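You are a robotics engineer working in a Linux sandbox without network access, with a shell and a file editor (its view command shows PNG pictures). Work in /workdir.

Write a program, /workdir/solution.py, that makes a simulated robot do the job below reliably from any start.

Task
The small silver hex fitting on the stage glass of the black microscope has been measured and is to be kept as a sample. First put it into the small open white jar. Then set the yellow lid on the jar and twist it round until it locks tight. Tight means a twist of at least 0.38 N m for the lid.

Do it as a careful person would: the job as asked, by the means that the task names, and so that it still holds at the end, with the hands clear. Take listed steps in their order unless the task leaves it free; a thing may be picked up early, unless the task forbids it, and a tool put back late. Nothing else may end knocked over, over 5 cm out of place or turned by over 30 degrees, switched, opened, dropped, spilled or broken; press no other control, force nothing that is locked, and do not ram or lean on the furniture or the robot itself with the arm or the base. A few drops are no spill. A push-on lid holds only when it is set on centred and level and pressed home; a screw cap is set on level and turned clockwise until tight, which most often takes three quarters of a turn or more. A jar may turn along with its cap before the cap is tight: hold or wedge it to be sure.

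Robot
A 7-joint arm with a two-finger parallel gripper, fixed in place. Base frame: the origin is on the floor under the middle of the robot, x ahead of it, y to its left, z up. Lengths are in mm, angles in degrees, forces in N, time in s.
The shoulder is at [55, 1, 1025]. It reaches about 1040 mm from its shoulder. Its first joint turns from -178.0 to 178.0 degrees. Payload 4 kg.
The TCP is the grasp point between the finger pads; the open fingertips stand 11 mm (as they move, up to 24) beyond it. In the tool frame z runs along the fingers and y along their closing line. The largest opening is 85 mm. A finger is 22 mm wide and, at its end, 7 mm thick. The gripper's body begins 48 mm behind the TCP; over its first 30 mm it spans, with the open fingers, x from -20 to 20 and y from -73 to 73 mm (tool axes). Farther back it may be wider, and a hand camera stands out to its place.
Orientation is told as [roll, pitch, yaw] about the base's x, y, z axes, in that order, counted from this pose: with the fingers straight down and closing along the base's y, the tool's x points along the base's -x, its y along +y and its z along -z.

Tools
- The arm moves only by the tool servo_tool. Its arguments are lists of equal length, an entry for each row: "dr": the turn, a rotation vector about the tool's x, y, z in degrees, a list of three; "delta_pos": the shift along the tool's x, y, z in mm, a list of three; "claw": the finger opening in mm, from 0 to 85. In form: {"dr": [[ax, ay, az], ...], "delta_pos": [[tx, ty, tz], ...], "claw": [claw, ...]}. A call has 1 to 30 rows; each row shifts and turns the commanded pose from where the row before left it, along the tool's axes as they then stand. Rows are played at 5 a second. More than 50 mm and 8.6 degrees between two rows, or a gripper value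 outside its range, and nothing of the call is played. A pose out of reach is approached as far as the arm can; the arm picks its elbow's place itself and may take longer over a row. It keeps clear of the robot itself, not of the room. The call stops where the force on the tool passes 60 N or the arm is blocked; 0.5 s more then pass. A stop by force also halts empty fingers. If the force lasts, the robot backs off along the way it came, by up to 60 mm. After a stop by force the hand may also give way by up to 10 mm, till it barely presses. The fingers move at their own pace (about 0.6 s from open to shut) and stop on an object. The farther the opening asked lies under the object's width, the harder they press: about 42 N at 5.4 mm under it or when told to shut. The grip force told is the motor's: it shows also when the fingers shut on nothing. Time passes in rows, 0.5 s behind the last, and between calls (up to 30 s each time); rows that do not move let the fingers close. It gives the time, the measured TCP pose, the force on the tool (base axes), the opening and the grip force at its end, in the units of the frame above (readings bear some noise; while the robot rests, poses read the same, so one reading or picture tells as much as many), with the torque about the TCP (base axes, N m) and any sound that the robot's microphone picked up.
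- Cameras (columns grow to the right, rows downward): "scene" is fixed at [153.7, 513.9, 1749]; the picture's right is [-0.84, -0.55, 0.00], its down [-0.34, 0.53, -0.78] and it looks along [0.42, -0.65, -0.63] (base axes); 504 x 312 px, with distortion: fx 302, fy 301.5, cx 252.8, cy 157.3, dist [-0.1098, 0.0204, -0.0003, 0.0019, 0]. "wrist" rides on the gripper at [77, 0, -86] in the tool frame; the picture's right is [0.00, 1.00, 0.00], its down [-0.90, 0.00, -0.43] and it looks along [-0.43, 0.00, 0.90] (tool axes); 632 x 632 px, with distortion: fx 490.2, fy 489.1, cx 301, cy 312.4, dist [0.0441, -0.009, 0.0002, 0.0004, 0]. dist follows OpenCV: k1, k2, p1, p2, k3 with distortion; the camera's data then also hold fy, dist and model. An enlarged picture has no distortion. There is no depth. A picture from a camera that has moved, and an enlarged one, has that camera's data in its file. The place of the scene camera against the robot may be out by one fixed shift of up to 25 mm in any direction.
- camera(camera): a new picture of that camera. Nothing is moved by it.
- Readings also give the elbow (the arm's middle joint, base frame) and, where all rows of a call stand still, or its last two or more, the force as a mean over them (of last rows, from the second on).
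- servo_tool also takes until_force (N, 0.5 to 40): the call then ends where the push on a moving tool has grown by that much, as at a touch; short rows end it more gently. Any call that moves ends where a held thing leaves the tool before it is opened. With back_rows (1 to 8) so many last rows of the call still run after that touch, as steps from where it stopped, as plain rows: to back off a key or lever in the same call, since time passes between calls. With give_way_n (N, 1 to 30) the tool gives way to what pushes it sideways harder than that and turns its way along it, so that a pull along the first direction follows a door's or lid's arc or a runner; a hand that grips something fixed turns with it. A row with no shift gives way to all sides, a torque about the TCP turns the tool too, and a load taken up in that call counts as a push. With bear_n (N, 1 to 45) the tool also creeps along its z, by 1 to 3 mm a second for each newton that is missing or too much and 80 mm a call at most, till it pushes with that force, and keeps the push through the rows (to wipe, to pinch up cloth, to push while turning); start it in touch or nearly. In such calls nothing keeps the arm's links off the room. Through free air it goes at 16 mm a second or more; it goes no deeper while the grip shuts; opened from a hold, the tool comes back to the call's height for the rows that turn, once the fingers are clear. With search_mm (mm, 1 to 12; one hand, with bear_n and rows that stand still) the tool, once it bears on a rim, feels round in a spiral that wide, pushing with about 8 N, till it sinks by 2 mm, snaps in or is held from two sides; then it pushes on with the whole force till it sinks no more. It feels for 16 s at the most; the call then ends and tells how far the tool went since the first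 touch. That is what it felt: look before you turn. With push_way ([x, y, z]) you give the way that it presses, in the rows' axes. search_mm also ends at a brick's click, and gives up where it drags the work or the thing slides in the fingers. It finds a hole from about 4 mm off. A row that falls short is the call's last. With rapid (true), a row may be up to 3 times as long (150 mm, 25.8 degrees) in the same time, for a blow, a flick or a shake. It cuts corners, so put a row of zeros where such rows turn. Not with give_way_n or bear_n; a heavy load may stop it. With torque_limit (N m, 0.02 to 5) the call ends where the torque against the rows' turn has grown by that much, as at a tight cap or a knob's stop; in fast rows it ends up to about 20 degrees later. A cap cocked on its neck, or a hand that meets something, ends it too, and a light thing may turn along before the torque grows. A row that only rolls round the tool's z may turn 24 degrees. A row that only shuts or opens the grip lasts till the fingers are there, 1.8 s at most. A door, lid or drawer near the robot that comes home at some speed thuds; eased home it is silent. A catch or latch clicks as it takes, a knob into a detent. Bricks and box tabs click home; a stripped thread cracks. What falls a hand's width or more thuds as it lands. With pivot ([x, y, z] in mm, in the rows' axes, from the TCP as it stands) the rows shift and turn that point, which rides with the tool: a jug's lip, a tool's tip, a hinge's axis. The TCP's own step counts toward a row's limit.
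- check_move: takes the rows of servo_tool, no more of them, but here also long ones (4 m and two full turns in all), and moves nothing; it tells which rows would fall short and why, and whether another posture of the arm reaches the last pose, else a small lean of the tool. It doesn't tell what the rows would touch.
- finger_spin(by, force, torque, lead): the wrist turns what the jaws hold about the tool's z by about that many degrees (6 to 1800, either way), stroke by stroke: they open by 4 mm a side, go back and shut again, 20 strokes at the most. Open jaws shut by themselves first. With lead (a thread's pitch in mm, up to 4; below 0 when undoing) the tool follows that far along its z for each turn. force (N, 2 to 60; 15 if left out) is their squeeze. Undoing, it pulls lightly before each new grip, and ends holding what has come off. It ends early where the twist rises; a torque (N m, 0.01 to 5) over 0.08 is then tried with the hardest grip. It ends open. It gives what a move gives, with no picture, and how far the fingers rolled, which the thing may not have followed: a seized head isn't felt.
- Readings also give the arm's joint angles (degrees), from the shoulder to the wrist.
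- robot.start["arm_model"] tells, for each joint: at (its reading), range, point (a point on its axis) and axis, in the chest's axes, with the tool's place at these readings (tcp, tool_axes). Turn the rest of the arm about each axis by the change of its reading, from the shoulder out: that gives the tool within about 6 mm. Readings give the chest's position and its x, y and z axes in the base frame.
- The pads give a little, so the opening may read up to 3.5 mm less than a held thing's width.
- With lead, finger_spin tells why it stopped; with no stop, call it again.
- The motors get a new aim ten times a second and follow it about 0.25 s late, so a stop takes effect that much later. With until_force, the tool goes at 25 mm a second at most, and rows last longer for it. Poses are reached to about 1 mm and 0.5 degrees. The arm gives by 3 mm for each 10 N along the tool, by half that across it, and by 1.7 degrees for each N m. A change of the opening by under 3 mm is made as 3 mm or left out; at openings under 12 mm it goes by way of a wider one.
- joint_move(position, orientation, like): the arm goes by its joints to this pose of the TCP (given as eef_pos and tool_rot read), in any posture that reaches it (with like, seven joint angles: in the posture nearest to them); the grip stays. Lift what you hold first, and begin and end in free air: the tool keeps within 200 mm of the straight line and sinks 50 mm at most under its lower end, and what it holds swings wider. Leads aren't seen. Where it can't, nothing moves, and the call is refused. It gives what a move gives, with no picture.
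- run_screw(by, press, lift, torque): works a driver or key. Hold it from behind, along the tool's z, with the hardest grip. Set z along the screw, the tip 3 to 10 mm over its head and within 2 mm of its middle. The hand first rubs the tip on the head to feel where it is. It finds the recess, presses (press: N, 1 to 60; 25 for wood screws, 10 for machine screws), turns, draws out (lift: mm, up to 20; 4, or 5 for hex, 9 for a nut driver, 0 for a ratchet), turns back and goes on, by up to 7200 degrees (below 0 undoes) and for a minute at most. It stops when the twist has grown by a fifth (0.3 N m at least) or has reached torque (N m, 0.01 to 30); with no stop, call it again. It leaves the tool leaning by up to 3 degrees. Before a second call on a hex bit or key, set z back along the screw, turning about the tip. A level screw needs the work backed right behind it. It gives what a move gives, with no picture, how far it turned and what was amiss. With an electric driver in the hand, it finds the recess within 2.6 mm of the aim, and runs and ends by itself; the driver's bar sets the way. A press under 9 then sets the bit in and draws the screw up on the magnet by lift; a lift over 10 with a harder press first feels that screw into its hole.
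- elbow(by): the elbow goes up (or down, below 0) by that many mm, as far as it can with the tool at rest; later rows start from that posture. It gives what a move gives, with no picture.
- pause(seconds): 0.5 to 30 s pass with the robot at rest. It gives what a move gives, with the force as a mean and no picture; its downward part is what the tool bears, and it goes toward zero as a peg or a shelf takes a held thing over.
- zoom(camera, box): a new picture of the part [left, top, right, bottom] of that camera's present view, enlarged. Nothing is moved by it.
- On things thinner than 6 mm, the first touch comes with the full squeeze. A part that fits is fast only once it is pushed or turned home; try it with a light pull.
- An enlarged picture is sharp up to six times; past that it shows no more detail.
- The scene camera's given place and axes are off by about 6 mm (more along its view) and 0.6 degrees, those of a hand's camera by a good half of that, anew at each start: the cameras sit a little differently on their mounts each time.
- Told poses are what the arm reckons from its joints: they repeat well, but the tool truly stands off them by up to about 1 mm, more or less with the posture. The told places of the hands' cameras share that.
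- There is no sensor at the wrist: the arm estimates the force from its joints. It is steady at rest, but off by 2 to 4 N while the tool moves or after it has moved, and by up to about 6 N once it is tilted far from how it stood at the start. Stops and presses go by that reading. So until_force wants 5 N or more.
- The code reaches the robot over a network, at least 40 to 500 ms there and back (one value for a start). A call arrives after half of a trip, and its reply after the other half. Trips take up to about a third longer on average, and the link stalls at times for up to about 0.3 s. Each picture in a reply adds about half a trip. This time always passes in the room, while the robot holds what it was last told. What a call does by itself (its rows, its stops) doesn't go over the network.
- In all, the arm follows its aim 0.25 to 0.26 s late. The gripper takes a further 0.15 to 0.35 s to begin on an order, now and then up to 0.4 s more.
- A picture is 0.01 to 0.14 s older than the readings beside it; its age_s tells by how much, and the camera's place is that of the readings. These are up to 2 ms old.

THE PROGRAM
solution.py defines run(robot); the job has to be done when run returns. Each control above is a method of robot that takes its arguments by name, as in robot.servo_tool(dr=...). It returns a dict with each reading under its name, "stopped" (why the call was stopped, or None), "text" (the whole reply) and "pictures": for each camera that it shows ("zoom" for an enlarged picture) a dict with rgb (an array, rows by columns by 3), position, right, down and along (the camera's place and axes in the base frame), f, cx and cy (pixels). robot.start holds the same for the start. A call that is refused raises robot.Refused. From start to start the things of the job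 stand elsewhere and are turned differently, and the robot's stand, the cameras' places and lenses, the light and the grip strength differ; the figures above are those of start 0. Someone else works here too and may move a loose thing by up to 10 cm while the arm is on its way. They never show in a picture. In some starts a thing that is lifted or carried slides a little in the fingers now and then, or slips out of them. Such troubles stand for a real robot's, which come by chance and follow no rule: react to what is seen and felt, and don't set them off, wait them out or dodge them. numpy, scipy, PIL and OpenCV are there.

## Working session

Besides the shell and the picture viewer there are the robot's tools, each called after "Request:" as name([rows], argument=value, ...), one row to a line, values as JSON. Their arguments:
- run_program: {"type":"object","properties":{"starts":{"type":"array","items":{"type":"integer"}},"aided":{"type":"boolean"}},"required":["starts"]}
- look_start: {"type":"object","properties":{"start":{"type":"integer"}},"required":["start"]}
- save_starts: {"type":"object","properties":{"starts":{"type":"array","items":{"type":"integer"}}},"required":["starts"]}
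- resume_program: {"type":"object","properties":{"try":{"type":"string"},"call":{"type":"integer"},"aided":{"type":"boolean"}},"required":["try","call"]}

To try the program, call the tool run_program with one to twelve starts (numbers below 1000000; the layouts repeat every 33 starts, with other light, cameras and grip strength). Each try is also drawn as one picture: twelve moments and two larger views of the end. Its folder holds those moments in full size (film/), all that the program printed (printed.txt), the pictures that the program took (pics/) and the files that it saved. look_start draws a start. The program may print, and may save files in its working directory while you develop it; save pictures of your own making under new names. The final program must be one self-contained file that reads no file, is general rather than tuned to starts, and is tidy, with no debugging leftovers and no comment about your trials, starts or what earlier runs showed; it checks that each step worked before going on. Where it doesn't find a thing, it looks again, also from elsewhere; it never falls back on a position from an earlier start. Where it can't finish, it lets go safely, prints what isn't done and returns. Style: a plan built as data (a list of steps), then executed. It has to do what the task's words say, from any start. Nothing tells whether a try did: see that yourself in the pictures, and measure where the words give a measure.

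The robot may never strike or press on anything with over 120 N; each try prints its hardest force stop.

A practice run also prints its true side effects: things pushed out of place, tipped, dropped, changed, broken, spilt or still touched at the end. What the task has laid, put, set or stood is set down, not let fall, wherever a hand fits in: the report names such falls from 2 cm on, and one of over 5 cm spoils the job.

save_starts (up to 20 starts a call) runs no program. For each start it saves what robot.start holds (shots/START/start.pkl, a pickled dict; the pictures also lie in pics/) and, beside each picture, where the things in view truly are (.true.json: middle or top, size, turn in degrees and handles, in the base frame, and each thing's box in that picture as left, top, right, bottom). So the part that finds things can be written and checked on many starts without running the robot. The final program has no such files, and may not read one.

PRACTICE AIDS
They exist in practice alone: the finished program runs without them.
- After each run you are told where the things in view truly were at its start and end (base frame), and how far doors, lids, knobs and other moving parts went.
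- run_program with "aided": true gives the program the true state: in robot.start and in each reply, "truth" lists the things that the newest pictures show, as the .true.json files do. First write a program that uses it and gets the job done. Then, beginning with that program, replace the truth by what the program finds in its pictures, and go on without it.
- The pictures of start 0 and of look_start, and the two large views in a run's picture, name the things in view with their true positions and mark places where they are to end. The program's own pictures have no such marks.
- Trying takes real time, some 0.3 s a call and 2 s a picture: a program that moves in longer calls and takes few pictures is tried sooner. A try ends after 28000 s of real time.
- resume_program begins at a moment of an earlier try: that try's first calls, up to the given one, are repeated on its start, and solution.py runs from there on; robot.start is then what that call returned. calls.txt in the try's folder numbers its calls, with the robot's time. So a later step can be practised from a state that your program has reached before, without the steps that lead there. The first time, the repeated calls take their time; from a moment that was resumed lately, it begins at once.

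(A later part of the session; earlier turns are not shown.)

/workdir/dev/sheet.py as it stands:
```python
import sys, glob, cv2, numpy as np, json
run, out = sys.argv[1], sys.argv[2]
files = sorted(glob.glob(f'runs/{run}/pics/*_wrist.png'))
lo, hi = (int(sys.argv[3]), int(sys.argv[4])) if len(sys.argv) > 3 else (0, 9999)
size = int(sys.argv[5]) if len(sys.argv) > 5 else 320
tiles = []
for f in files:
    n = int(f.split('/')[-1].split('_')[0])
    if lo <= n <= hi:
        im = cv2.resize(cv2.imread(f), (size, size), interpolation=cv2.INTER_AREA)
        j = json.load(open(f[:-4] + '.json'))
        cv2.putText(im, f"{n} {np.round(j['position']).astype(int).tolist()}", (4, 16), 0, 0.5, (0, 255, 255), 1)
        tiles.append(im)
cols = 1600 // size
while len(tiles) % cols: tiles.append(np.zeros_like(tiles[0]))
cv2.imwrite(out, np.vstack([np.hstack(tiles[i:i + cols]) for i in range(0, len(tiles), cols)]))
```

```bash
cd /workdir && cat src/d_job.py | sed -n 1,470p
```

```text
def hand_at(point, heading, tilt, beyond=14.0):
    """The pose that has this point between the fingers, so far beyond the TCP."""
    R = tool(heading, tilt)
    return Pose(point - beyond * R[:, 2], R)


def drawn_back(pose, back, up=0.0):
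    return shifted(pose, UP * up - toward(heading_of(pose.R)) * back)


def withdrawn(pose, back, up=0.0):
    return shifted(pose, UP * up - pose.R[:, 2] * back)


def lowest(pose, opening, reach=np.inf):
    """The height of the hand's lowest point within this reach of the TCP."""
    points = hand_points(opening)
    return (pose.p + points[np.linalg.norm(points, axis=1) < reach] @ pose.R.T)[:, 2].min()


def is_lying(fitting):
    return abs(fitting.R[2, 2]) < 0.7


class Rover:
    """Gets the hand about the microscope, and looks."""

    def __init__(self, robot):
        self.robot, self.arm = robot, Arm(robot)
        self.kinematics = self.arm.kinematics
        self.site = self.jar = self.held = None
        self.mount, self.refused, self.unreached = np.zeros(6), [], []
        self.searches, self.vain_searches = Counter(), 0

    def look(self):
        self.arm.rest()
        return View(self.robot.camera(camera="wrist")["pictures"]["wrist"], self.arm.pose, self.arm.gap, self.mount)

    def has_slipped(self):
        return self.held is not None and self.arm.gap < self.held.gap - 6

    def check_hold(self):
        if self.has_slipped():
            raise Setback(f"the {self.held.name} has slipped from the fingers")

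    def azimuth(self, point):
        return bearing(point - self.kinematics.shoulder)

    def gaps(self, poses, opening, floor, things=(), postures=None):
        """The rows of gaps round the hand at these poses, and one for the arm."""
        postures = map(self.kinematics.posture, poses) if postures is None else postures
        arm = self.site.distance(np.array([self.kinematics.links(joints) for joints in postures])).min(1) - ARM_R
        return np.vstack([self.site.clearance(poses, opening, floor, things), arm])

    def merit(self, poses, opening, floor=0.0, things=(), margin=3.0):
        """Up to 1 where these poses are easy for the arm and leave room round it; below 0 where they fail."""
        if any(is_near(poses[0], goal, 20, 12) for goal in self.unreached):
            return -1
        ease = min(map(self.kinematics.ease, poses))
        return ease if ease < 0 else min(ease, (self.gaps(poses, opening, floor, things).min() - margin) / 17)

    def best(self, plans, opening, floor=0.0, things=()):
        """The best of these plans, each a cost and a list of poses."""
        rated = [(self.merit(poses, opening, floor, things), cost, poses) for cost, poses in plans]
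        rated = [(merit - cost, poses) for merit, cost, poses in rated if merit > 0]
        if not rated:
            raise Setback("there is no room for the hand")
        return max(rated, key=lambda plan: plan[0])[1]

    def vantage(self, target, distance, aside, tilt):
        """A pose that aims the camera at the target, from about this side and tilt."""
        plans = []
        for turn, lean in itertools.product(range(-60, 61, 15), range(-20, 41, 10)):
            R = tool(self.azimuth(target) + aside + turn, tilt + lean)
            pose = Pose(target - R @ (CAMERA + distance * CAMERA_AIM), R)
            plans.append((0.004 * abs(turn) + 0.012 * abs(lean), [pose]))
        return self.best(plans, 85, CLUTTER_Z + 15)[0]

    def hub(self, azimuth, tilt):
        """A pose near the robot and high up, clear of the mast, and of the microscope wherever that stands."""
        wrist, R = at(self.kinematics.shoulder + toward(max(azimuth, -10)) * 100, 1450), tool(azimuth, tilt)
        return Pose(wrist + self.kinematics.hand_length * R[:, 2], R)

    def is_clear(self, poses, postures):
        """Whether the arm has room on this way; near its ends, about as much as there will do."""
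        jar = [] if self.jar is None else [self.jar + UP * 15 * bool(self.held)]
        gaps = self.gaps(poses, self.arm.opening, CLUTTER_Z, jar, postures)
        gone = np.cumsum([0] + [np.linalg.norm(b.p - a.p) for a, b in zip(poses, poses[1:])])
        enough = np.minimum(gaps[:, :1] + 0.08 * gone, gaps[:, -1:] + 0.08 * (gone[-1] - gone))
        return np.all(gaps > np.minimum(25, enough - 3))

    def can_swing(self, start, end):
        """Whether turning the joints evenly takes the arm on a clear way, and not one that the robot has refused."""
        postures = np.linspace(start, end, 20 + int(abs(end - start).max() / 8))
        return (not any(np.allclose((start, end), way, atol=8) for way in self.refused)
                and self.is_clear([self.kinematics.pose(joints) for joints in postures], postures))

    def can_move(self, start, end):
        """Whether the straight way between two poses is clear, and easy for the arm."""
        path = [start] + between(start, end, 20, 7)
        postures = np.array([self.kinematics.posture(pose) for pose in path])
        return (min(map(self.kinematics.ease, path[1:])) > 0 and abs(np.diff(postures[:, 3:], axis=0)).max() < 25
                and self.is_clear(path, postures))

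    def waypoints(self, goal, tilts, places):
        """The present pose, poses in free air with these tilts at these places, and the goal."""
        ends = self.arm.pose, goal
        poses = [withdrawn(end, back, up) for end in ends for back, up in ((0, 70), (0, 200), (70, 0), (140, 50))]
        for place in itertools.starmap(self.site.point, itertools.product(*places)):
            poses += [Pose(place, tool(self.azimuth(place) + turn, tilt))
                      for tilt in tilts for turn in (-90, -45, 0, 60)]
        poses = [pose for pose in poses if self.merit([pose], 85, CLUTTER_Z) > 0.15
                 and self.site.clearance([pose], self.arm.opening).min() > 12]
        return [ends[0], *poses, goal]

    def route(self, poses, passable):
        """The cheapest way by some of these poses from the first to the last, or None; a load is kept low and back
        from the counter's edge."""
        joints = np.array([self.arm.joints] + [self.kinematics.posture(pose) for pose in poses[1:]])
        points = np.array([pose.p for pose in poses])
        hazard = self.site.hazard(np.linspace(points[:, None], points, 12)).mean(0) if self.held else 0
        lengths = np.linalg.norm(points[:, None] - points, axis=-1)
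        costs = 40 + abs(joints[:, None] - joints).max(-1) + (0.3 + 30 * hazard) * lengths
        chain = cheapest_chain(costs, lambda a, b: passable(poses[a], poses[b], joints[a], joints[b]))
        return chain and [poses[k] for k in chain]

    def swing_to(self, goal):
        """Try to reach a pose by the joints; tells whether that worked."""
        poses = self.waypoints(goal, (10, 50), ((-340, -170, 0), (-40, 160, 340), (1070, 1240)))
        way = self.route(poses, lambda _, __, start, end: self.can_swing(start, end))
        for pose in way or ():
            start, end = self.arm.joints, self.kinematics.posture(pose)
            try:
                for joints in self.kinematics.stages(start, end)[:-1]:
                    self.arm.swing(self.kinematics.pose(joints), joints)
                self.arm.swing(pose)
            except self.robot.Refused:
                self.refused.append((start, end))
                return False
        return bool(way)

    def go(self, goal):
        """Bring the hand round the microscope to a pose in free air: by the joints if it is empty, else straight."""
        if self.held or not self.swing_to(goal):
            poses = self.waypoints(goal, (tilt_of(goal.R), 25), ((-220, -110, -20), (-40, 140, 310), (1040, 1205)))
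            way = self.route(poses, lambda start, end, *_: self.can_move(start, end))
            if way is None:
                self.unreached.append(goal)
                raise Setback("there is no clear way for the arm")
            self.arm.move(*way)

    def seek(self, name, find, targets):
        """Look for a thing round one target after the other, and then round each from other sides."""
        if not self.held:
            self.arm.grip(85)
        self.searches[name] += 1
        as_held = tilt_of(self.arm.pose.R)
        for aside, target in itertools.product(np.roll((35, -80, -25), self.searches[name]), targets):
            tilt = as_held if self.held else 65 if target[2] >= GLASS_Z else 15
            try:
                self.go(self.vantage(target, 270, aside, tilt))
            except Setback:
                self.check_hold()
                continue
            found = find(self.look(), target, 220)
            if found is not None:
                return found
        self.vain_searches += 1
        raise Setback(f"the {name} is not to be seen")


def find_loose_lid(view, near, reach):
    return find_lid(view, near, reach, COUNTER_Z + LID_H)


def find_capped_jar(view, near, reach):
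    lid = find_lid(view, near, reach, CAPPED_Z)
    return None if lid is None else at(lid, RIM_Z)


class Job(Rover):
    """The steps of the job, and what is known of the things: None for one that has to be looked for."""

    def __init__(self, robot):
        super().__init__(robot)
        self.lid = self.fitting = self.toppled = self.home = self.overview = None
        self.last_seen, self.tried = {}, []
        self.calibrated = self.held_well = self.carried = self.filled = self.capped = self.threaded = False
        self.firm_twists, self.edge_push = 0, np.linalg.norm(EDGE_FORCE)

    @property
    def tight(self):
        return self.threaded and self.firm_twists >= 3

    # The workplace

    def find_microscope(self):
        self.arm.move(Pose(at(self.arm.pose.p, max(self.arm.pose.p[2], 1200)), self.arm.pose.R))
        shoulder, aside = self.kinematics.shoulder, (0, 7, -7)[self.searches["microscope"] % 3]
        self.searches["microscope"] += 1
        for azimuth in (-15, -55, 25, 65, -95, -35, 5, 45):
            self.arm.swing(self.hub(azimuth + aside, 65))
            first = find_glass(self.look(), shoulder)
            if not first:
                continue
            dip = np.degrees(np.arctan2(1410 - GLASS_Z, apart(first.origin, shoulder) - 330))
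            self.arm.swing(self.hub(self.azimuth(first.origin), np.clip(108 - dip, 50, 75)))
            self.overview = self.look()
            second = find_glass(self.overview, shoulder)
            if second and apart(first.origin, second.origin) < 60:
                self.site = second
                return
        raise Setback("the microscope is not to be seen")

    def refit_site(self, view):
        """Place the microscope more exactly, if this view shows its glass."""
        place = fit_glass(view, (*self.site.origin[:2], self.site.yaw), 24, 3)
        if place is not None:
            self.site = Site(place[:2], place[2])

    def survey_counter(self):
        """Calibrate the wrist camera on the counter's grain, and note the jar and the lid if they show."""
        centre, views = self.site.point(*COUNTER_SPOTS[0], COUNTER_Z), []
        for distance, aside, tilt in ((390, 0, 50), (300, -60, 35), (260, 0, 0), (300, 60, 15), (300, -110, 10)):
            with contextlib.suppress(Setback):
                self.go(self.vantage(centre, distance, aside, tilt))
                views.append(self.look())
        mount = mount_error(views, centre)
        if mount is None:
            raise Setback("the views of the counter do not agree")
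        self.mount, self.calibrated = mount, True
        self.overview.remount(mount)
        self.refit_site(self.overview)
        for view in reversed(views):
            self.lid = find_loose_lid(view, centre, 280) if self.lid is None else self.lid
            self.jar = find_jar(view, centre, 280) if self.jar is None else self.jar

    def lose(self, name, place):
        """Note that a thing has to be looked for, first round this place."""
        self.last_seen[name] = self.site.below(place)
        setattr(self, name, None)

    def places_to_look(self, name, spots):
        first = [self.last_seen[name]] if name in self.last_seen else []
        return first + [self.site.below(self.site.point(x, y, GLASS_Z)) for x, y in spots]

    def others(self, name):
        """Where the other loose things are."""
        things = {"jar": self.jar, "lid": None if self.capped else self.lid,
                  "fitting": None if self.filled or self.fitting is None else self.fitting.p}
        return [place for other, place in things.items() if other != name and place is not None]

    # Holding things

    def grasp_plan(self, point, heading, tilt, beyond=15.0, width=20):
        """The poses for taking a low thing at this point: looking from just behind, and hovering over the hold."""
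        grasp, floor = hand_at(point, heading, tilt, beyond), self.site.below(point)[2]
        grasp = shifted(grasp, UP * max(0, floor + 1.5 - lowest(grasp, width), floor + 4 - lowest(grasp, 0)))
        return [withdrawn(grasp, 55), shifted(grasp, UP * HOVER)]

    def jar_hides(self, place, pose):
        """Whether the jar is in the way of the wrist camera's look at this place, with the hand at this pose."""
        sight = np.linspace(place, pose.p + pose.R @ CAMERA, 20)
        return self.jar is not None and any(apart(p, self.jar) < JAR_R + 6 for p in sight if p[2] < RIM_Z + 5)

    def approach(self, name, place, plans, opening):
        """Go to the first pose of the best plan to take a thing at this place, and tell the other poses. Plans
        count for less if the jar hides the thing from there, or if they have been tried in vain."""
        def doubt(pose):
            return 2 * self.jar_hides(place, pose) + 0.6 * sum(is_near(pose, other, 40, 25) for other in self.tried)

        first, *rest = self.best([(cost + doubt(poses[0]), poses) for cost, poses in plans], opening,
                                 things=self.others(name))
        self.tried.append(first)
        self.arm.grip(opening)
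        self.go(first)
        return rest

    def take(self, name, thing, narrowest, widest):
        """Shut the fingers on a thing with this pose; they push it to the middle between them."""
        opening = self.arm.claw
        self.arm.grip(0)
        if not narrowest < self.arm.gap < widest:
            self.arm.grip(opening)
            self.lose(name, thing.p)
            raise Setback(f"the fingers did not shut on the {name}")
        across = self.arm.pose.R[:, 1]
        centred = shifted(thing, across * (across @ (self.arm.pose.p - thing.p)))
        self.held, self.tried = Hold(name, self.arm.gap, self.arm.pose, centred), []

    def hold(self, thing):
        self.held = self.held._replace(hand=self.arm.pose, thing=thing)

    def holds(self, name):
        return self.held is not None and self.held.name == name

    @property
    def thing(self):
        """The pose of what the hand holds."""
        return moved_with(self.arm.pose, self.held.hand, self.held.thing)

    def release(self):
        self.arm.unload()
        self.arm.grip(min(85, self.held.gap + 15))
        self.held = None

    def put_aside(self, pitches=((0, 0.0), (-30, 0.6))):
        """Set what the hand holds down on a bare part of the counter, if possible so that it is easy to take again.
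        It is turned about the fingers' closing line by one of these pitches, each with a cost."""
        hand, thing, others, plans = self.arm.pose, self.thing, self.others(self.held.name), []
        spots = [self.site.point(x, y, COUNTER_Z + 30) for x in range(-160, -30, 40) for y in range(280, 440, 50)]
        for spot, turn, (pitch, cost) in itertools.product(spots, range(-180, 180, 20), pitches):
            down, laid = (spun(spun(shifted(pose, spot - thing.p), spot, pitch, hand.R[:, 1]), spot, turn)
                          for pose in (hand, thing))
            free = min([130] + [apart(spot, other) for other in others])
            cost += 0.002 * abs(turn) + 0.001 * apart(spot, thing.p) - 0.02 * free
            again = self.merit(next(self.fitting_plans(laid))[1], 38, things=others) if is_lying(laid) else 1
            plans.append((cost - 2 * min(again, 0.4), [shifted(down, UP * 70), down]))
        self.go(self.best(plans, 62, COUNTER_Z - 10, others)[0])
        self.let_go()

    def let_go(self):
        """Lower what the hand holds until it rests, open the fingers and draw them clear."""
        self.arm.feel(-UP * (self.thing.p[2] - self.site.below(self.thing.p)[2]))
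        self.lose(self.held.name, self.thing.p)
        self.release()
        self.back_off()

    def back_off(self):
        arm = self.arm
        if self.site and self.gaps([arm.pose], arm.opening, CLUTTER_Z).min() < 15:
            away = shifted(arm.pose, UP * 30) if self.held else withdrawn(arm.pose, 50, 10)
            arm.play(between(arm.pose, away, 10, 7), until_force=15)

    def recover(self):
        """After a setback: ease the hand, note what it has lost, and get it clear."""
        self.arm.unload()
        self.arm.play([self.arm.pose] * 5)
        if self.has_slipped():
            if self.jar is not None:
                self.lose("jar", self.jar)
            self.lose(self.held.name, self.thing.p)
            self.held = None
        if self.holds("jar"):
            self.let_go()
        self.back_off()

    def give_up(self):
        """Leave nothing in the hand, and the jar where it stood if that can be done."""
        with contextlib.suppress(Setback, self.robot.Refused):
            if self.held:
                self.put_aside()
            if self.carried and self.jar is not None:
                self.put_jar_back()
        self.recover()
        if self.held:
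            self.let_go()

    # The jar

    def jar_in(self, view, near, reach):
        """The jar's place in a view, or None; notes whether the lid is on it."""
        for capped in (self.capped, not self.capped) if self.filled and not self.held else (self.capped,):
            found = (find_capped_jar if capped else find_jar)(view, near, reach)
            if found is not None:
                if self.capped and not capped:
                    self.lose("lid", found)
                self.capped, self.threaded = capped, self.threaded and capped
                return found
        return None

    def any_jar_in(self, view, near, reach):
        """The jar's place in a view, or None; notes its pose if it has fallen over."""
        upright = self.jar_in(view, near, reach)
        self.toppled = find_toppled_jar(view, near, reach) if upright is None else None
        return at(self.toppled.p, RIM_Z) if self.toppled else upright

    def locate_jar(self):
        self.jar = self.seek("jar", self.any_jar_in, self.places_to_look("jar", COUNTER_SPOTS))

    def toppled_plans(self, jar):
        """Plans to take the jar that lies on its side by its body, best from the side of its mouth."""
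        axis = jar.R[:, 2]
        for (turn, sense), lean in itertools.product(((0, -1), (180, 1)), range(-45, 46, 10)):
            cost = (lean < 20) + 0.005 * abs(lean - 35) + 0.001 * turn
            yield cost, self.grasp_plan(jar.p - axis * 6, bearing(axis) + turn, sense * lean, width=54)

    def right_jar(self):
        """Stand the fallen jar up; if the hand cannot do that from its hold, lay it down turned another way."""
        if self.held:
            self.put_aside()
            return
        self.go(self.vantage(self.toppled.p, 210, 0, 25))
        self.jar = self.any_jar_in(self.look(), self.jar, 20)
        lying, self.toppled = self.toppled, None
        if not lying:
            raise Setback("the jar does not lie where it seemed to")
        self.filled, self.carried = self.filled and self.capped, True
        self.lose("jar", lying.p)
        hover = self.approach("jar", lying.p, self.toppled_plans(lying), 72)[0]
        self.arm.settle(shifted(hover, -UP * HOVER), until_force=8)
        self.take("jar", lying, 48, 60)
        self.arm.glide(shifted(self.arm.pose, UP * 40))
        upright = JAR_REST * np.sign(np.cross(self.arm.pose.R[:, 1], lying.R[:, 2])[2])
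        self.put_aside(((upright, 0.0), (0, 2.0)))

    def spot_jar(self, view):
        """Update the jar's place from a near view; it is a setback if it is not about where it was. Its home is
        where it was first seen so."""
        found = self.jar_in(view, self.jar, 20)
        if found is None or apart(found, self.jar) > 15:
            self.lose("jar", self.jar)
            raise Setback("the jar is not where it was")
        self.jar = found
        if self.home is None:
            x, y, _ = self.site.local(found)
            self.home = self.site.point(max(x, COUNTER_EDGE + 42), max(y, BESIDE_BASE), RIM_Z)

    def jar_hold(self, place, heading, tilt):
        """The poses for taking the jar by its top at this place, or leaving it there: above, behind, at it, lifted."""
        pose = hand_at(at(place, JAR_GRIP_Z), heading, tilt)
        return [withdrawn(pose, 60, 50), withdrawn(pose, 60), pose, shifted(pose, UP * LIFT)]

    def room_to_hold(self, place):
        """The merit of the best steep hold on a jar at this place."""
        return max(self.merit(self.jar_hold(place, heading, JAR_TILTS[0]), 60) for heading in range(0, 360, 15))

    def room_to_turn(self, place):
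        """The merit of turning the hand round and round above a jar at this place."""
        poses = [Pose(at(place, z), tool(self.azimuth(place) + turn))
                 for turn in range(0, 360, 30) for z in (982, 1030)]
        return min(self.merit(poses[:2], 62), (self.site.clearance(poses, 62).min() - 3) / 17)

    def room_to_fill(self, place):
        """The merit of the best way to the mouth of a jar at this place, with the hand as flat as it may be."""
        mouths = [hand_at(place + UP * FITTING_GRIP, heading, FITTING_TILTS[-1]) for heading in range(0, 360, 10)]
        return max(self.merit([drawn_back(mouth, *FILLING_SIGHT), mouth], 22) for mouth in mouths)

    def jar_way(self, place, cramped, tilt):
        """Holds on the jar all along a low way to this place, round the base and the cases; or None. Where it is
        cramped, the jar is taken a little off its middle, toward the free lane, and less room will do."""
        origin = self.jar + 6 * cramped * unit(self.site.point(LANE_X, WEDGE_Y, RIM_Z) - self.jar)
        start, end, margin = self.site.local(origin), self.site.local(place), 1.0 if cramped else 3.0
        corners = [np.minimum(start[:2], BARE), np.minimum(end[:2], BARE)]
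        if min(start[1], end[1]) < BEFORE_BASE:
            corners[1:1] = [(LANE_X, y) for _, y in corners]
        corners = [origin, *(self.site.point(x, y, RIM_Z) for x, y in corners), place]
        spots = [origin] + [spot for a, b in zip(corners, corners[1:])
                            for spot in np.linspace(a, b, int(np.ceil(apart(a, b) / 25)) + 1)[1:]] + [place]
        headings = np.arange(-180, 180, 6)
        holds = [[self.jar_hold(spot, self.site.yaw + heading, tilt) for heading in headings] for spot in spots]
        merits = np.full((len(spots), len(headings)), -1.0)
        for k in (0, -1, *range(1, len(spots) - 1)):
            merits[k] = [self.merit(hold[-1:] if k > 0 else hold, 60, margin=margin) for hold in holds[k]]
            if merits[k].max() <= 0:
                return None
        turns = abs(wrap(headings[:, None] - headings))
        picks = cheapest_picks(np.where(merits > 0, (1 - merits) ** 2 + 0.0002 * abs(headings), np.inf),
                               np.where(turns <= 18, 0.004 * turns, np.inf))
        return picks and [row[pick] for row, pick in zip(holds, picks)]

    def carry_jar(self, places, short=0.0):
        """Take the jar and carry it until it hangs above the first of these places that it can be brought to, or so
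        far short of that on the way toward the wall."""
        ways = itertools.starmap(self.jar_way, itertools.product(places, (False, True), JAR_TILTS))
        way = next(filter(None, ways), None)
        if way is None:
            raise Setback("there is no clear way for the jar")
```

```bash
cd /workdir && cat src/b_arm.py; ls runs/104_start342; ls runs/104_start342/film; python dev/sheet.py 104_start342 dev/s342.png 85 175 260
```

```text
class Kinematics:
    """The arm's geometry, from the model that the robot tells."""

    def __init__(self, start):
        model, chest = start["arm_model"], np.array(start["chest position"])
        self.angles, self.limits = np.array(model["at"]), np.array(model["range"], float)
        self.points = np.array(model["point"]) + chest
        self.axes = np.array([unit(axis) for axis in model["axis"]])
        self.tcp = Pose(np.array(model["tcp"]) + chest, np.array(model["tool_axes"]).T)
        self.shoulder = at(self.points[0], self.points[1][2])
        self.upper_arm = float(np.linalg.norm(self.points[3] - self.points[1]))
        self.forearm = float(np.linalg.norm(self.points[5] - self.points[3]))
        self.hand_length = float((self.tcp.p - self.points[5]) @ self.tcp.R[:, 2])

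    def pose(self, joints):
        R, shift = np.eye(3), np.zeros(3)
        for turn, point in zip(turned(self.axes * (joints - self.angles)[:, None]), self.points):
            shift, R = shift + R @ (point - turn @ point), R @ turn
        return Pose(R @ self.tcp.p + shift, R @ self.tcp.R)

    def wrist(self, pose):
        return pose.p - self.hand_length * pose.R[:, 2] - self.shoulder

    def posture(self, pose):
        """The joint angles that reach the pose with the wrist bent forward and the elbow up, or aside from the mast."""
        wrist, upper, fore = self.wrist(pose), self.upper_arm, self.forearm
        reach, ahead = min(np.linalg.norm(wrist), upper + fore - 1), bearing(wrist)
        rise = angle((reach ** 2 + upper ** 2 - fore ** 2) / (2 * upper * reach))
        aside = turned(unit(wrist) * np.clip(1.5 * (ahead - 70), 0, 50))
        elbow = aside @ turned(toward(ahead - 90) * rise) @ unit(wrist) * upper
        swing = ahead + wrap(bearing(elbow) - ahead, 180)
        lean = np.degrees(np.arctan2(elbow @ toward(swing), elbow[2]))
        R = turned(UP * swing) @ turned((0, lean, 0))
        forearm = R.T @ unit(wrist - elbow)
        twist, bend = bearing(forearm), angle(forearm[2])
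        hand = (R @ turned(UP * twist) @ turned((0, bend, 0))).T @ pose.R
        return np.array([swing, lean, -twist, bend, -bearing(hand[:, 2]), angle(hand[2, 2]), bearing(hand[2])])

    def stages(self, start, end):
        """Postures on the even way from start to end, so close that the tool keeps near straight lines between."""
        path = np.array([self.pose(joints).p for joints in np.linspace(start, end, 13)])
        line = np.linspace(path[0], path[-1], 40)
        stray = np.linalg.norm(path[:, None] - line, axis=-1).min(1).max()
        if stray < 150 and path[:, 2].min() > line[:, 2].min() - 30:
            return [end]
        return self.stages(start, (start + end) / 2) + self.stages((start + end) / 2, end)

    def links(self, joints):
        """Points along the upper arm and the forearm."""
        R = turned(UP * joints[0]) @ turned((0, joints[1], 0))
        elbow = self.shoulder + self.upper_arm * R[:, 2]
        wrist = elbow + self.forearm * (R @ turned(-UP * joints[2]) @ turned((0, joints[3], 0)))[:, 2]
        return np.vstack([np.linspace(self.shoulder, elbow, 6), np.linspace(elbow, wrist, 9)])

    def ease(self, pose):
        """Up to 1 where the arm holds this pose freely; below 0 where it is stretched, folded or locked straight."""
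        wrist, joints = self.wrist(pose), self.posture(pose)
        slack = self.upper_arm + self.forearm - np.linalg.norm(wrist)
        spare = np.minimum(joints - self.limits[:, 0], self.limits[:, 1] - joints).min()
        return min(1, (slack - 8) / 70, (np.hypot(*wrist[:2]) - 90) / 90, (joints[5] - 10) / 25, (spare - 3) / 12)


class Arm:
    """Moves of the tool to poses in the base frame."""

    def __init__(self, robot):
        self.robot, self.reading, self.claw = robot, robot.start, 85.0
        self.kinematics = Kinematics(robot.start)

    @property
    def pose(self):
        turn = Rotation.from_euler("xyz", self.reading["tool_rot"], degrees=True).as_matrix()
        return Pose(np.array(self.reading["eef_pos"], float), turn @ TOOL_AT_ZERO)

    @property
    def joints(self):
        return np.array(self.reading["joint angles"], float)

    @property
    def force(self):
        return np.array(self.reading.get("mean force", self.reading["wrist_force"]), float)

    @property
    def gap(self):
        return self.reading["finger_gap"]

    @property
    def opening(self):
        return max(1, round(self.gap))

    def rows(self, poses):
        pairs = list(zip([self.pose] + poses, poses))
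        return {"dr": [turn_between(a.R, b.R).tolist() for a, b in pairs],
                "delta_pos": [(a.R.T @ (b.p - a.p)).tolist() for a, b in pairs],
                "claw": [float(self.claw)] * len(pairs)}

    def play(self, poses, **options):
        """Play one row for each pose; tells why the arm stopped early, or None."""
        rows = self.rows(poses)
        for first in range(0, len(poses), 30):
            self.reading = self.robot.servo_tool(**{k: v[first:first + 30] for k, v in rows.items()}, **options)
            if self.reading["stopped"]:
                return self.reading["stopped"]
        return None

    def move(self, *goals, step=30.0, **options):
        """Go straight from goal to goal, with a halt after each long stretch; it is a setback not to arrive."""
        poses = []
        for a, b in zip((self.pose,) + goals, goals):
            poses += between(a, b, step, 7.0) + [b] * int(np.linalg.norm(b.p - a.p) > step)
        stopped = self.play(poses, **options)
        if not stopped and np.linalg.norm(self.pose.p - goals[-1].p) > 6:
            stopped = self.play(between(self.pose, goals[-1], step, 7.0), **options)
        if stopped or np.linalg.norm(self.pose.p - goals[-1].p) > 8:
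            raise Setback(f"the arm did not get there ({stopped or 'out of reach'})")

    def glide(self, *goals):
        """Go slowly and without a halt, so that a thing that slips out is not flung or pushed over."""
        self.move(*(pose for a, b in zip((self.pose,) + goals, goals) for pose in between(a, b, 9.0, 4.0)))

    def settle(self, goal, **options):
        """Go to the goal, and once more if much error is left."""
        self.move(goal, **options)
        if not is_near(self.pose, goal, 1.2, 1):
            self.move(goal, **options)

    def feel(self, by, force=6.0):
        """Creep along this shift; tells whether something was touched."""
        return bool(self.play(between(self.pose, shifted(self.pose, by), 2.0, 7.0), until_force=force))

    def grip(self, opening):
        if opening != self.claw:
            self.claw = opening
            self.play([self.pose])

    def rest(self):
        self.play([self.pose] * 2)

    def unload(self):
        """Give way to what the tool presses on, so that nothing springs when the fingers open."""
        for _ in range(3):
            if np.linalg.norm(self.force) > 6:
                self.play(between(self.pose, shifted(self.pose, self.force * GIVE), 4.0, 7.0))

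    def swing(self, pose, joints=None):
        """Go by the joints to the pose, in this posture or the usual one."""
        joints = self.kinematics.posture(pose) if joints is None else joints
        angles = Rotation.from_matrix(pose.R @ TOOL_AT_ZERO).as_euler("xyz", degrees=True)
        self.reading = self.robot.joint_move(position=pose.p.tolist(), orientation=angles.tolist(),
                                             like=joints.tolist())
        if self.reading["stopped"]:
            raise Setback(f"the arm did not get there ({self.reading['stopped']})")
calls.txt
film
film.png
pics
printed.txt
solution.py
00_0s.png
01_39s.png
02_98s.png
03_141s.png
04_204s.png
05_295s.png
06_487s.png
07_677s.png
08_850s.png
09_995s.png
10_1240s.png
11_1422s.png
```

```bash
cd /workdir && cat src/d_job.py | sed -n 470,860p
```

```text
            raise Setback("there is no clear way for the jar")
        (above, behind, grasp, _), planned = way[0], self.jar
        self.arm.grip(60)
        self.go(above)
        self.spot_jar(self.look())
        self.arm.move(behind, until_force=10)
        self.spot_jar(self.look())
        self.arm.settle(shifted(grasp, self.jar - planned), until_force=10)
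        self.take("jar", Pose(at(self.jar, JAR_GRIP_Z), np.eye(3)), 38, 50)
        self.carried = True
        self.arm.move(shifted(self.arm.pose, UP * LIFT))
        *poses, arrived, aligned = (hold[-1] for hold in way[1:])
        self.arm.glide(*poses, *(shifted(pose, -short * self.site.axes[:, 0]) for pose in (arrived, aligned)))

    def lower_jar(self):
        touched = self.arm.feel(-UP * (LIFT + 10))
        self.check_hold()
        if not touched:
            raise Setback("the jar did not come to stand")

    def set_jar_down(self):
        self.lower_jar()
        self.jar = at(self.thing.p, RIM_Z)
        self.release()
        self.arm.move(withdrawn(self.arm.pose, 60))
        self.spot_jar(self.look())
        self.arm.move(shifted(self.arm.pose, UP * 50))

    def move_jar(self, places):
        self.carry_jar(places)
        self.set_jar_down()

    def has_room(self):
        if self.threaded:
            return self.tight or self.site.local(self.jar)[1] < BEFORE_BASE or self.room_to_hold(self.jar) > 0.2
        back_from_edge = self.site.local(self.jar)[0] > COUNTER_EDGE + (55 if self.carried else 110)
        fit_to_fill = self.filled or back_from_edge and self.room_to_fill(self.jar) > 0
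        return self.holds("jar") or fit_to_fill and self.room_to_turn(self.jar) > 0.2

    def make_room(self):
        """Stand the jar where the hand can fill it and turn above it, well back from the counter's edge."""
        if self.held:
            self.put_aside()
            return
        places = [self.site.point(x, y, RIM_Z) for x in range(-190, -60, 25) for y in range(260, 420, 25)]
        others = [other for other in self.others("jar") if other[2] < CLUTTER_Z]

        def worth(place):
            free = min([200] + [apart(point, other) for point in np.linspace(self.jar, place, 12) for other in others])
            room = min(self.room_to_turn(place), self.room_to_fill(place) + 0.1, (free - 55) / 60)
            return min(room, 0.35), room - 0.001 * apart(place, self.jar) - 15 * self.site.hazard(place + UP * 30)

        self.move_jar(sorted(places, key=worth, reverse=True)[:12:3])

    def mouth_plans(self, back, up):
        """Plans to bring what the hand holds to the jar's mouth, having seen that from so far behind and above."""
        for turn in range(-180, 180, 10):
            mouth = spun(standing(self.arm.pose, self.thing, self.jar), self.jar, turn)
            sight = drawn_back(mouth, back, up)
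            yield 0.003 * abs(turn) + 5 * self.site.hazard(sight.p), [sight, shifted(mouth, UP * 30), mouth]

    def look_down_on_jar(self):
        """A picture of the jar from right above."""
        plans = []
        for turn in range(-150, 151, 15):
            pose = Pose(at(self.jar, CAP_GRIP_Z), tool(self.azimuth(self.jar) + turn))
            plans.append((0.002 * abs(turn), [drawn_back(pose, 45, 47), shifted(pose, UP * 27), pose]))
        self.arm.grip(62)
        self.go(self.best(plans, 62)[0])
        view = self.look()
        self.spot_jar(view)
        return view

    # The fitting

    def fitting_in(self, view, near, reach):
        """The fitting's pose in a view of the stage or the counter, or None."""
        if near[2] >= GLASS_Z:
            self.refit_site(view)
        places = self.site.open_places(near, reach, view.position)
        for other in self.others("fitting"):
            places = places[np.linalg.norm(places + UP * 40 - other, axis=1) > 42]
        return pick_out_fitting(view, places)

    def locate_fitting(self):
        self.filled = "fitting" in self.last_seen and jar_is_filled(self.look_down_on_jar(), self.jar)
        if not self.filled:
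            targets = self.places_to_look("fitting", FITTING_SPOTS) + list(at(self.jar, COUNTER_Z) + circle(80, 3))
            self.fitting = self.seek("fitting", self.fitting_in, targets)

    def fitting_plans(self, fitting):
        """Plans to take the fitting by one end, so that the other can be lowered into the jar."""
        if is_lying(fitting):
            axis = fitting.R[:, 2]
            for tilt in (-30, -35, -25, -40, -45):
                yield 0.01 * abs(tilt + 30), self.grasp_plan(fitting.p + axis * FITTING_GRIP, bearing(axis), tilt)
            return
        for aside, tilt in itertools.product(range(-130, 91, 5), FITTING_TILTS):
            cost = 0.002 * abs(aside + 50) + 0.2 * (aside > 0) + 0.01 * abs(tilt - 62)
            yield cost, self.grasp_plan(fitting.p + UP * FITTING_GRIP, self.azimuth(fitting.p) + aside, tilt)

    def shifting_plans(self, fitting):
        """Plans to take the fitting anyhow by its middle; across its diagonal only as a last resort."""
        for turn, tilt, beyond in itertools.product(range(0, 360, 15), (0, 15, 30, 45, 58, 66), (14, 21)):
            askew = abs(wrap(turn, 90))
            cost = (is_lying(fitting) and askew > 15) + 0.01 * askew + 0.003 * abs(tilt - 30) + 0.02 * beyond
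            yield cost, self.grasp_plan(fitting.p, bearing(fitting.R[:, 2] + fitting.R[:, 0] / 99) + turn, tilt, beyond)

    def grasp_fitting(self, plans, opening):
        hover = self.approach("fitting", self.fitting.p, plans(self.fitting), opening)[0]
        hidden = self.jar_hides(self.fitting.p, self.arm.pose)
        seen = self.fitting if hidden else find_fitting(self.look(), self.site.below(self.fitting.p), 10)
        if seen is None or seen.R[:, 2] @ self.fitting.R[:, 2] < 0.9:
            self.lose("fitting", self.fitting.p)
            self.fitting = seen
            raise Setback("the fitting is not as it was")
        hover = min((poses[-1] for _, poses in plans(seen)),
                    key=lambda pose: np.linalg.norm(pose.p - hover.p) + np.linalg.norm(turn_between(pose.R, hover.R)))
        grasp = shifted(hover, -UP * HOVER)
        self.arm.move(withdrawn(grasp, 30), until_force=8)
        self.arm.settle(grasp, until_force=8)
        self.take("fitting", seen, 17, min(41, opening - 2))
        self.arm.move(hover)
        self.arm.move(withdrawn(self.arm.pose, 50))

    def fitting_is_handy(self):
        """Whether the fitting is held well by its end, or lies so that it can be taken there."""
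        if self.held:
            return self.held_well and any(self.merit(poses, 22) > 0 for _, poses in self.mouth_plans(*FILLING_SIGHT))
        return any(self.merit(poses, 38, things=self.others("fitting")) > 0.05
                   for _, poses in self.fitting_plans(self.fitting))

    def shift_fitting(self):
        self.held_well = False
        if not self.held:
            self.grasp_fitting(self.shifting_plans, 50)
        self.put_aside()

    def take_fitting(self):
        self.held_well = True
        self.grasp_fitting(self.fitting_plans, 38)

    def aim_fitting(self):
        """Hold the fitting upright just over the mouth, by what shows of the two; tells whether the jar shows."""
        arm = self.arm
        for _ in range(5):
            hover = standing(arm.pose, self.thing, self.jar + UP * (FITTING_H / 2 + 16))
            if not 35 < tilt_of(hover.R) < 80:
                self.held_well = False
                raise Setback("the fitting has swung too far in the fingers")
            arm.settle(hover)
            view = self.look()
            self.check_hold()
            self.hold(find_held_fitting(view, self.thing) or self.thing)
            rim = find_jar_below(view, self.jar)
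            if rim is None:
                return False
            self.jar = rim
            if apart(self.thing.p, rim) < 0.8 and angle(abs(self.thing.R[2, 2])) < 3:
                break
        return True

    def bottle_fitting(self):
        """Lower the fitting into the mouth as far as the fingers can follow, and let it go."""
        arm = self.arm
        for _ in range(3):
            self.go(self.best(self.mouth_plans(*FILLING_SIGHT), 22)[0])
            self.spot_jar(self.look())
            if self.aim_fitting() and not arm.feel(UP * (RIM_Z + 2 - lowest(arm.pose, 20, reach=60))):
                break
            self.check_hold()
            arm.move(shifted(arm.pose, UP * 30))
        else:
            self.held_well = False
            raise Setback("the fitting does not go through the jar's mouth")
        self.lose("fitting", self.thing.p)
        arm.grip(self.held.gap + 12)
        self.held = None
        arm.move(shifted(arm.pose, UP * 70), step=10)
        self.filled = jar_is_filled(self.look_down_on_jar(), self.jar)

    # The lid

    def locate_lid(self):
        self.lid = self.seek("lid", find_loose_lid, self.places_to_look("lid", COUNTER_SPOTS))

    def lid_plans(self):
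        """Plans to take the lid: with the fingers straight down, or else leaning."""
        for turn, tilt in itertools.product(range(-180, 180, 15), (0, 20, 40)):
            cost = 0.002 * abs(turn) + 0.02 * tilt
            grasp = shifted(self.grasp_plan(self.lid, self.azimuth(self.lid) + turn, tilt, width=47)[1], -UP * HOVER)
            yield cost, [drawn_back(withdrawn(grasp, 75), 25), withdrawn(grasp, 35), grasp]

    def take_lid(self):
        behind, grasp = self.approach("lid", self.lid, self.lid_plans(), 62)
        seen = find_loose_lid(self.look(), self.lid, 20)
        if seen is None or apart(seen, self.lid) > 15:
            self.lose("lid", self.lid)
            raise Setback("the lid is not where it was")
        self.arm.move(shifted(behind, seen - self.lid))
        self.arm.settle(shifted(grasp, seen - self.lid), until_force=8)
        self.take("lid", Pose(seen, np.eye(3)), 43, 50)
        self.arm.move(withdrawn(self.arm.pose, 60, 5))

    def jar_comes_along(self):
        """Whether the lid in the hand is on the jar's neck: lifted and shifted, it then comes to stand as high."""
        arm = self.arm
        arm.move(shifted(arm.pose, UP * LIFT), drawn_back(arm.pose, 55, LIFT), until_force=10)
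        if not arm.feel(-UP * 2 * LIFT):
            return False
        self.jar, self.carried = at(self.thing.p, RIM_Z), True
        return True

    def set_lid_on(self):
        arm = self.arm
        self.go(self.best(self.mouth_plans(45, 43), 48)[0])
        view = self.look()
        self.check_hold()
        self.hold(find_held_lid(view, self.thing) or self.thing)
        self.spot_jar(view)
        arm.settle(standing(arm.pose, self.thing, self.jar + UP * (LID_H / 2 + 10)))
        touched = arm.feel(-UP * 38)
        if touched and self.thing.p[2] > RIM_Z + 2:
            arm.play([arm.pose] * 3, bear_n=10, search_mm=3)
        self.check_hold()
        if not (touched and self.thing.p[2] < RIM_Z + 2 or self.jar_comes_along()):
            raise Setback("the lid does not go over the jar's neck")
        self.capped, self.held = True, self.held._replace(name="jar")
        if tilt_of(arm.pose.R) > 5:
            self.release()
            arm.move(withdrawn(arm.pose, 60))

    def roll(self, degrees, **options):
        """Turn the tool clockwise about its own axis."""
        start, rows = self.arm.pose, int(abs(degrees) / 15) + 1
        return self.arm.play([Pose(start.p, start.R @ turned(UP * degrees * k / rows)) for k in range(1, rows + 1)],
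                             **options)

    def run_lid_down(self):
        """Turn the lid, stroke by stroke, until the jar turns along with it."""
        arm, total = self.arm, 0
        if not self.held:
            self.look_down_on_jar()
            if not self.capped:
                raise Setback("the lid is not on the jar")
            arm.move(Pose(at(self.jar, 1005), arm.pose.R))
        while total < THREAD:
            if not self.held:
                self.roll(-np.clip(THREAD - total - 150 - arm.joints[6], 0, 160 - arm.joints[6]))
                arm.settle(Pose(at(self.jar, CAP_GRIP_Z), tool(heading_of(arm.pose.R))), until_force=8)
                self.take("jar", Pose(self.jar, np.eye(3)), 43, 50)
            stroke = min(arm.joints[6] + 160, THREAD - total)
            self.roll(stroke, bear_n=THREAD_PUSH)
            total += stroke
            self.jar = at(arm.pose.p, RIM_Z)
            self.release()
        self.threaded, self.firm_twists = True, 0
        arm.move(shifted(arm.pose, UP * 70))

    def is_wedged(self):
        x, y, _ = self.site.local(self.jar)
        return abs(x - (BASE_FRONT - JAR_R)) < 7 and -14 < y - WEDGE_Y < 10

    def wedge_jar(self):
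        """Stand the jar against the front of the microscope's base."""
        self.carry_jar([self.site.point(BASE_FRONT - JAR_R, WEDGE_Y, RIM_Z)], short=12)
        self.lower_jar()
        self.arm.move(shifted(self.arm.pose, UP * 4))
        if not self.arm.feel(self.site.axes[:, 0] * 24):
            raise Setback("the jar does not meet the base")
        self.set_jar_down()

    @property
    def edge(self):
        """The place on the lid's edge where a push toward the base turns it."""
        return at(self.jar, CAPPED_Z) - toward(self.site.yaw - EDGE_SIDE) * LID_R

    def edge_plans(self):
        """Plans to set the tips of the shut fingers there."""
        heading = self.site.yaw - EDGE_SIDE
        for roll in range(0, 61, 10):
            R = tool(heading, EDGE_SLOPE) @ turned(UP * roll)
            middle = Pose(self.edge - R[:, 2] * FINGERTIP, R)
            first, last = (shifted(middle, toward(heading + 90) * way) for way in EDGE_WAY)
            yield 0.01 * abs(roll - 40), [withdrawn(first, 60), last, first]

    def touch_edge(self):
        """Bring the shut fingers down on the lid's edge, and again farther in or out if the height of the touch
        shows that it is off the middle of their sloping tips; tells the force on the hand before the touch."""
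        arm, touch = self.arm, self.best(self.edge_plans(), 1)[-1]
        arm.grip(0)
        for _ in range(4):
            arm.settle(shifted(touch, UP * 7), until_force=8)
            arm.rest()
            tare = arm.force
            arm.feel(-UP * 19)
            too_low = touch.p[2] - 1 - arm.pose.p[2]
            if abs(too_low) < 2:
                return tare
            touch = shifted(touch, toward(self.site.yaw - EDGE_SIDE) * 0.6 * too_low)
        raise Setback("the fingers did not meet the lid's edge")

    def twist(self, tare):
        """Press the jar by its lid's edge into the corner between the counter and the base, then drive that edge
        along; tells the greatest twist about the jar's axis."""
        arm, start, tangent = self.arm, self.arm.pose.p, toward(self.site.yaw + 90 - EDGE_SIDE)
        goal, force, twist = self.site.axes @ unit(EDGE_FORCE), np.zeros(3), 0.0
        full = self.edge_push - max(0, tare @ goal)
        for stroke in (0, 0, 0, 0, *EDGE_STROKES):
            size, left = np.linalg.norm(force), np.ptp(EDGE_WAY) - (arm.pose.p - start) @ tangent
            if left < 3 or arm.pose.p[2] < start[2] - 4:
                break
            step = (tangent * min(stroke, left) + arm.pose.R[:, 2] * GIVE * (full - size) if stroke
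                    else GIVE * (force - goal * min(full, 0.8 * size + 22)))
            if arm.play(between(arm.pose, shifted(arm.pose, step), 4, 7)):
                self.edge_push -= 1
                raise Setback("the push on the lid's edge grew too hard")
            force, contact = arm.force - tare, (self.edge + arm.pose.p + arm.pose.R[:, 2] * FINGERTIP) / 2
            twist = max(twist, np.cross(toward(bearing(contact - self.jar)), force)[2] * LID_R / 1000)
            self.probe(*(force @ self.site.axes), np.linalg.norm(arm.force), np.cross(toward(bearing(contact - self.jar)), force)[2] * LID_R / 10, EDGE_WAY[0] + (arm.pose.p - start) @ tangent, -force @ tangent * LID_R / 10, arm.pose.p[2] - start[2])
        return twist

    def probe(self, *values):
        pass

    def tighten_lid(self):
        arm = self.arm
        arm.grip(60)
        self.go(self.best(self.edge_plans(), 1)[0])
        self.spot_jar(self.look())
        if not self.is_wedged():
            raise Setback("the jar no longer stands against the base")
        twist = self.twist(self.touch_edge())
        arm.unload()
        arm.move(withdrawn(arm.pose, 60))
        arm.grip(60)
        self.spot_jar(self.look())
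        print(f"The lid bore a twist of {twist:.2f} N m.")
        self.threaded = twist > TIGHT / 2
        self.firm_twists += twist > TIGHT * 1.1

    def is_home(self):
        return apart(self.jar, self.home) < 25

    def put_jar_back(self):
        """Stand the jar where it stood, by two holds if that is under the stage."""
        if self.site.local(self.jar)[1] < BEFORE_BASE:
            steps = [self.home + self.site.axes[:, 1] * out for out in range(0, 101, 10)]
            self.move_jar([place for place in steps if self.room_to_hold(place) > 0.4] or steps[-1:])
        if not self.is_home():
            self.move_jar([self.home])


Step = namedtuple("Step", "name action done")

PLAN = [
    Step("find the microscope", Job.find_microscope, lambda job: job.site is not None),
    Step("survey the counter", Job.survey_counter, lambda job: job.calibrated),
    Step("find the jar", Job.locate_jar, lambda job: job.jar is not None),
    Step("find the lid", Job.locate_lid, lambda job: job.capped or job.lid is not None),
    Step("stand the jar up", Job.right_jar, lambda job: job.toppled is None),
    Step("make room round the jar", Job.make_room, Job.has_room),
    Step("find the fitting", Job.locate_fitting, lambda job: job.filled or job.fitting is not None),
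    Step("shift the fitting to where it can be taken", Job.shift_fitting,
         lambda job: job.filled or job.fitting_is_handy()),
    Step("take the fitting", Job.take_fitting, lambda job: job.filled or job.holds("fitting")),
    Step("put the fitting into the jar", Job.bottle_fitting, lambda job: job.filled),
    Step("take the lid", Job.take_lid, lambda job: job.capped or job.holds("lid")),
    Step("set the lid on the jar", Job.set_lid_on, lambda job: job.capped),
    Step("run the lid down its thread", Job.run_lid_down, lambda job: job.threaded),
    Step("wedge the jar", Job.wedge_jar, lambda job: job.tight or job.is_wedged()),
    Step("twist the lid tight", Job.tighten_lid, lambda job: job.tight),
    Step("put the jar back", Job.put_jar_back, Job.is_home),
]


def run(robot):
    """Always take the first step whose result does not hold, so that what comes undone is done again."""
    job, attempts = Job(robot), Counter()
    while step := next((step for step in PLAN if not step.done(job)), None):
        attempts[step] += 1
        if attempts[step] > ATTEMPTS or job.vain_searches >= VAIN_SEARCHES:
            job.give_up()
            print("Not done: " + "; ".join(left.name for left in PLAN[PLAN.index(step):]) + ".")
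            return
        try:
            step.action(job)
        except (Setback, robot.Refused) as setback:
            print(f"{step.name}: {setback}")
            job.recover()
    print("The fitting is in the jar and the lid is tight.")
```

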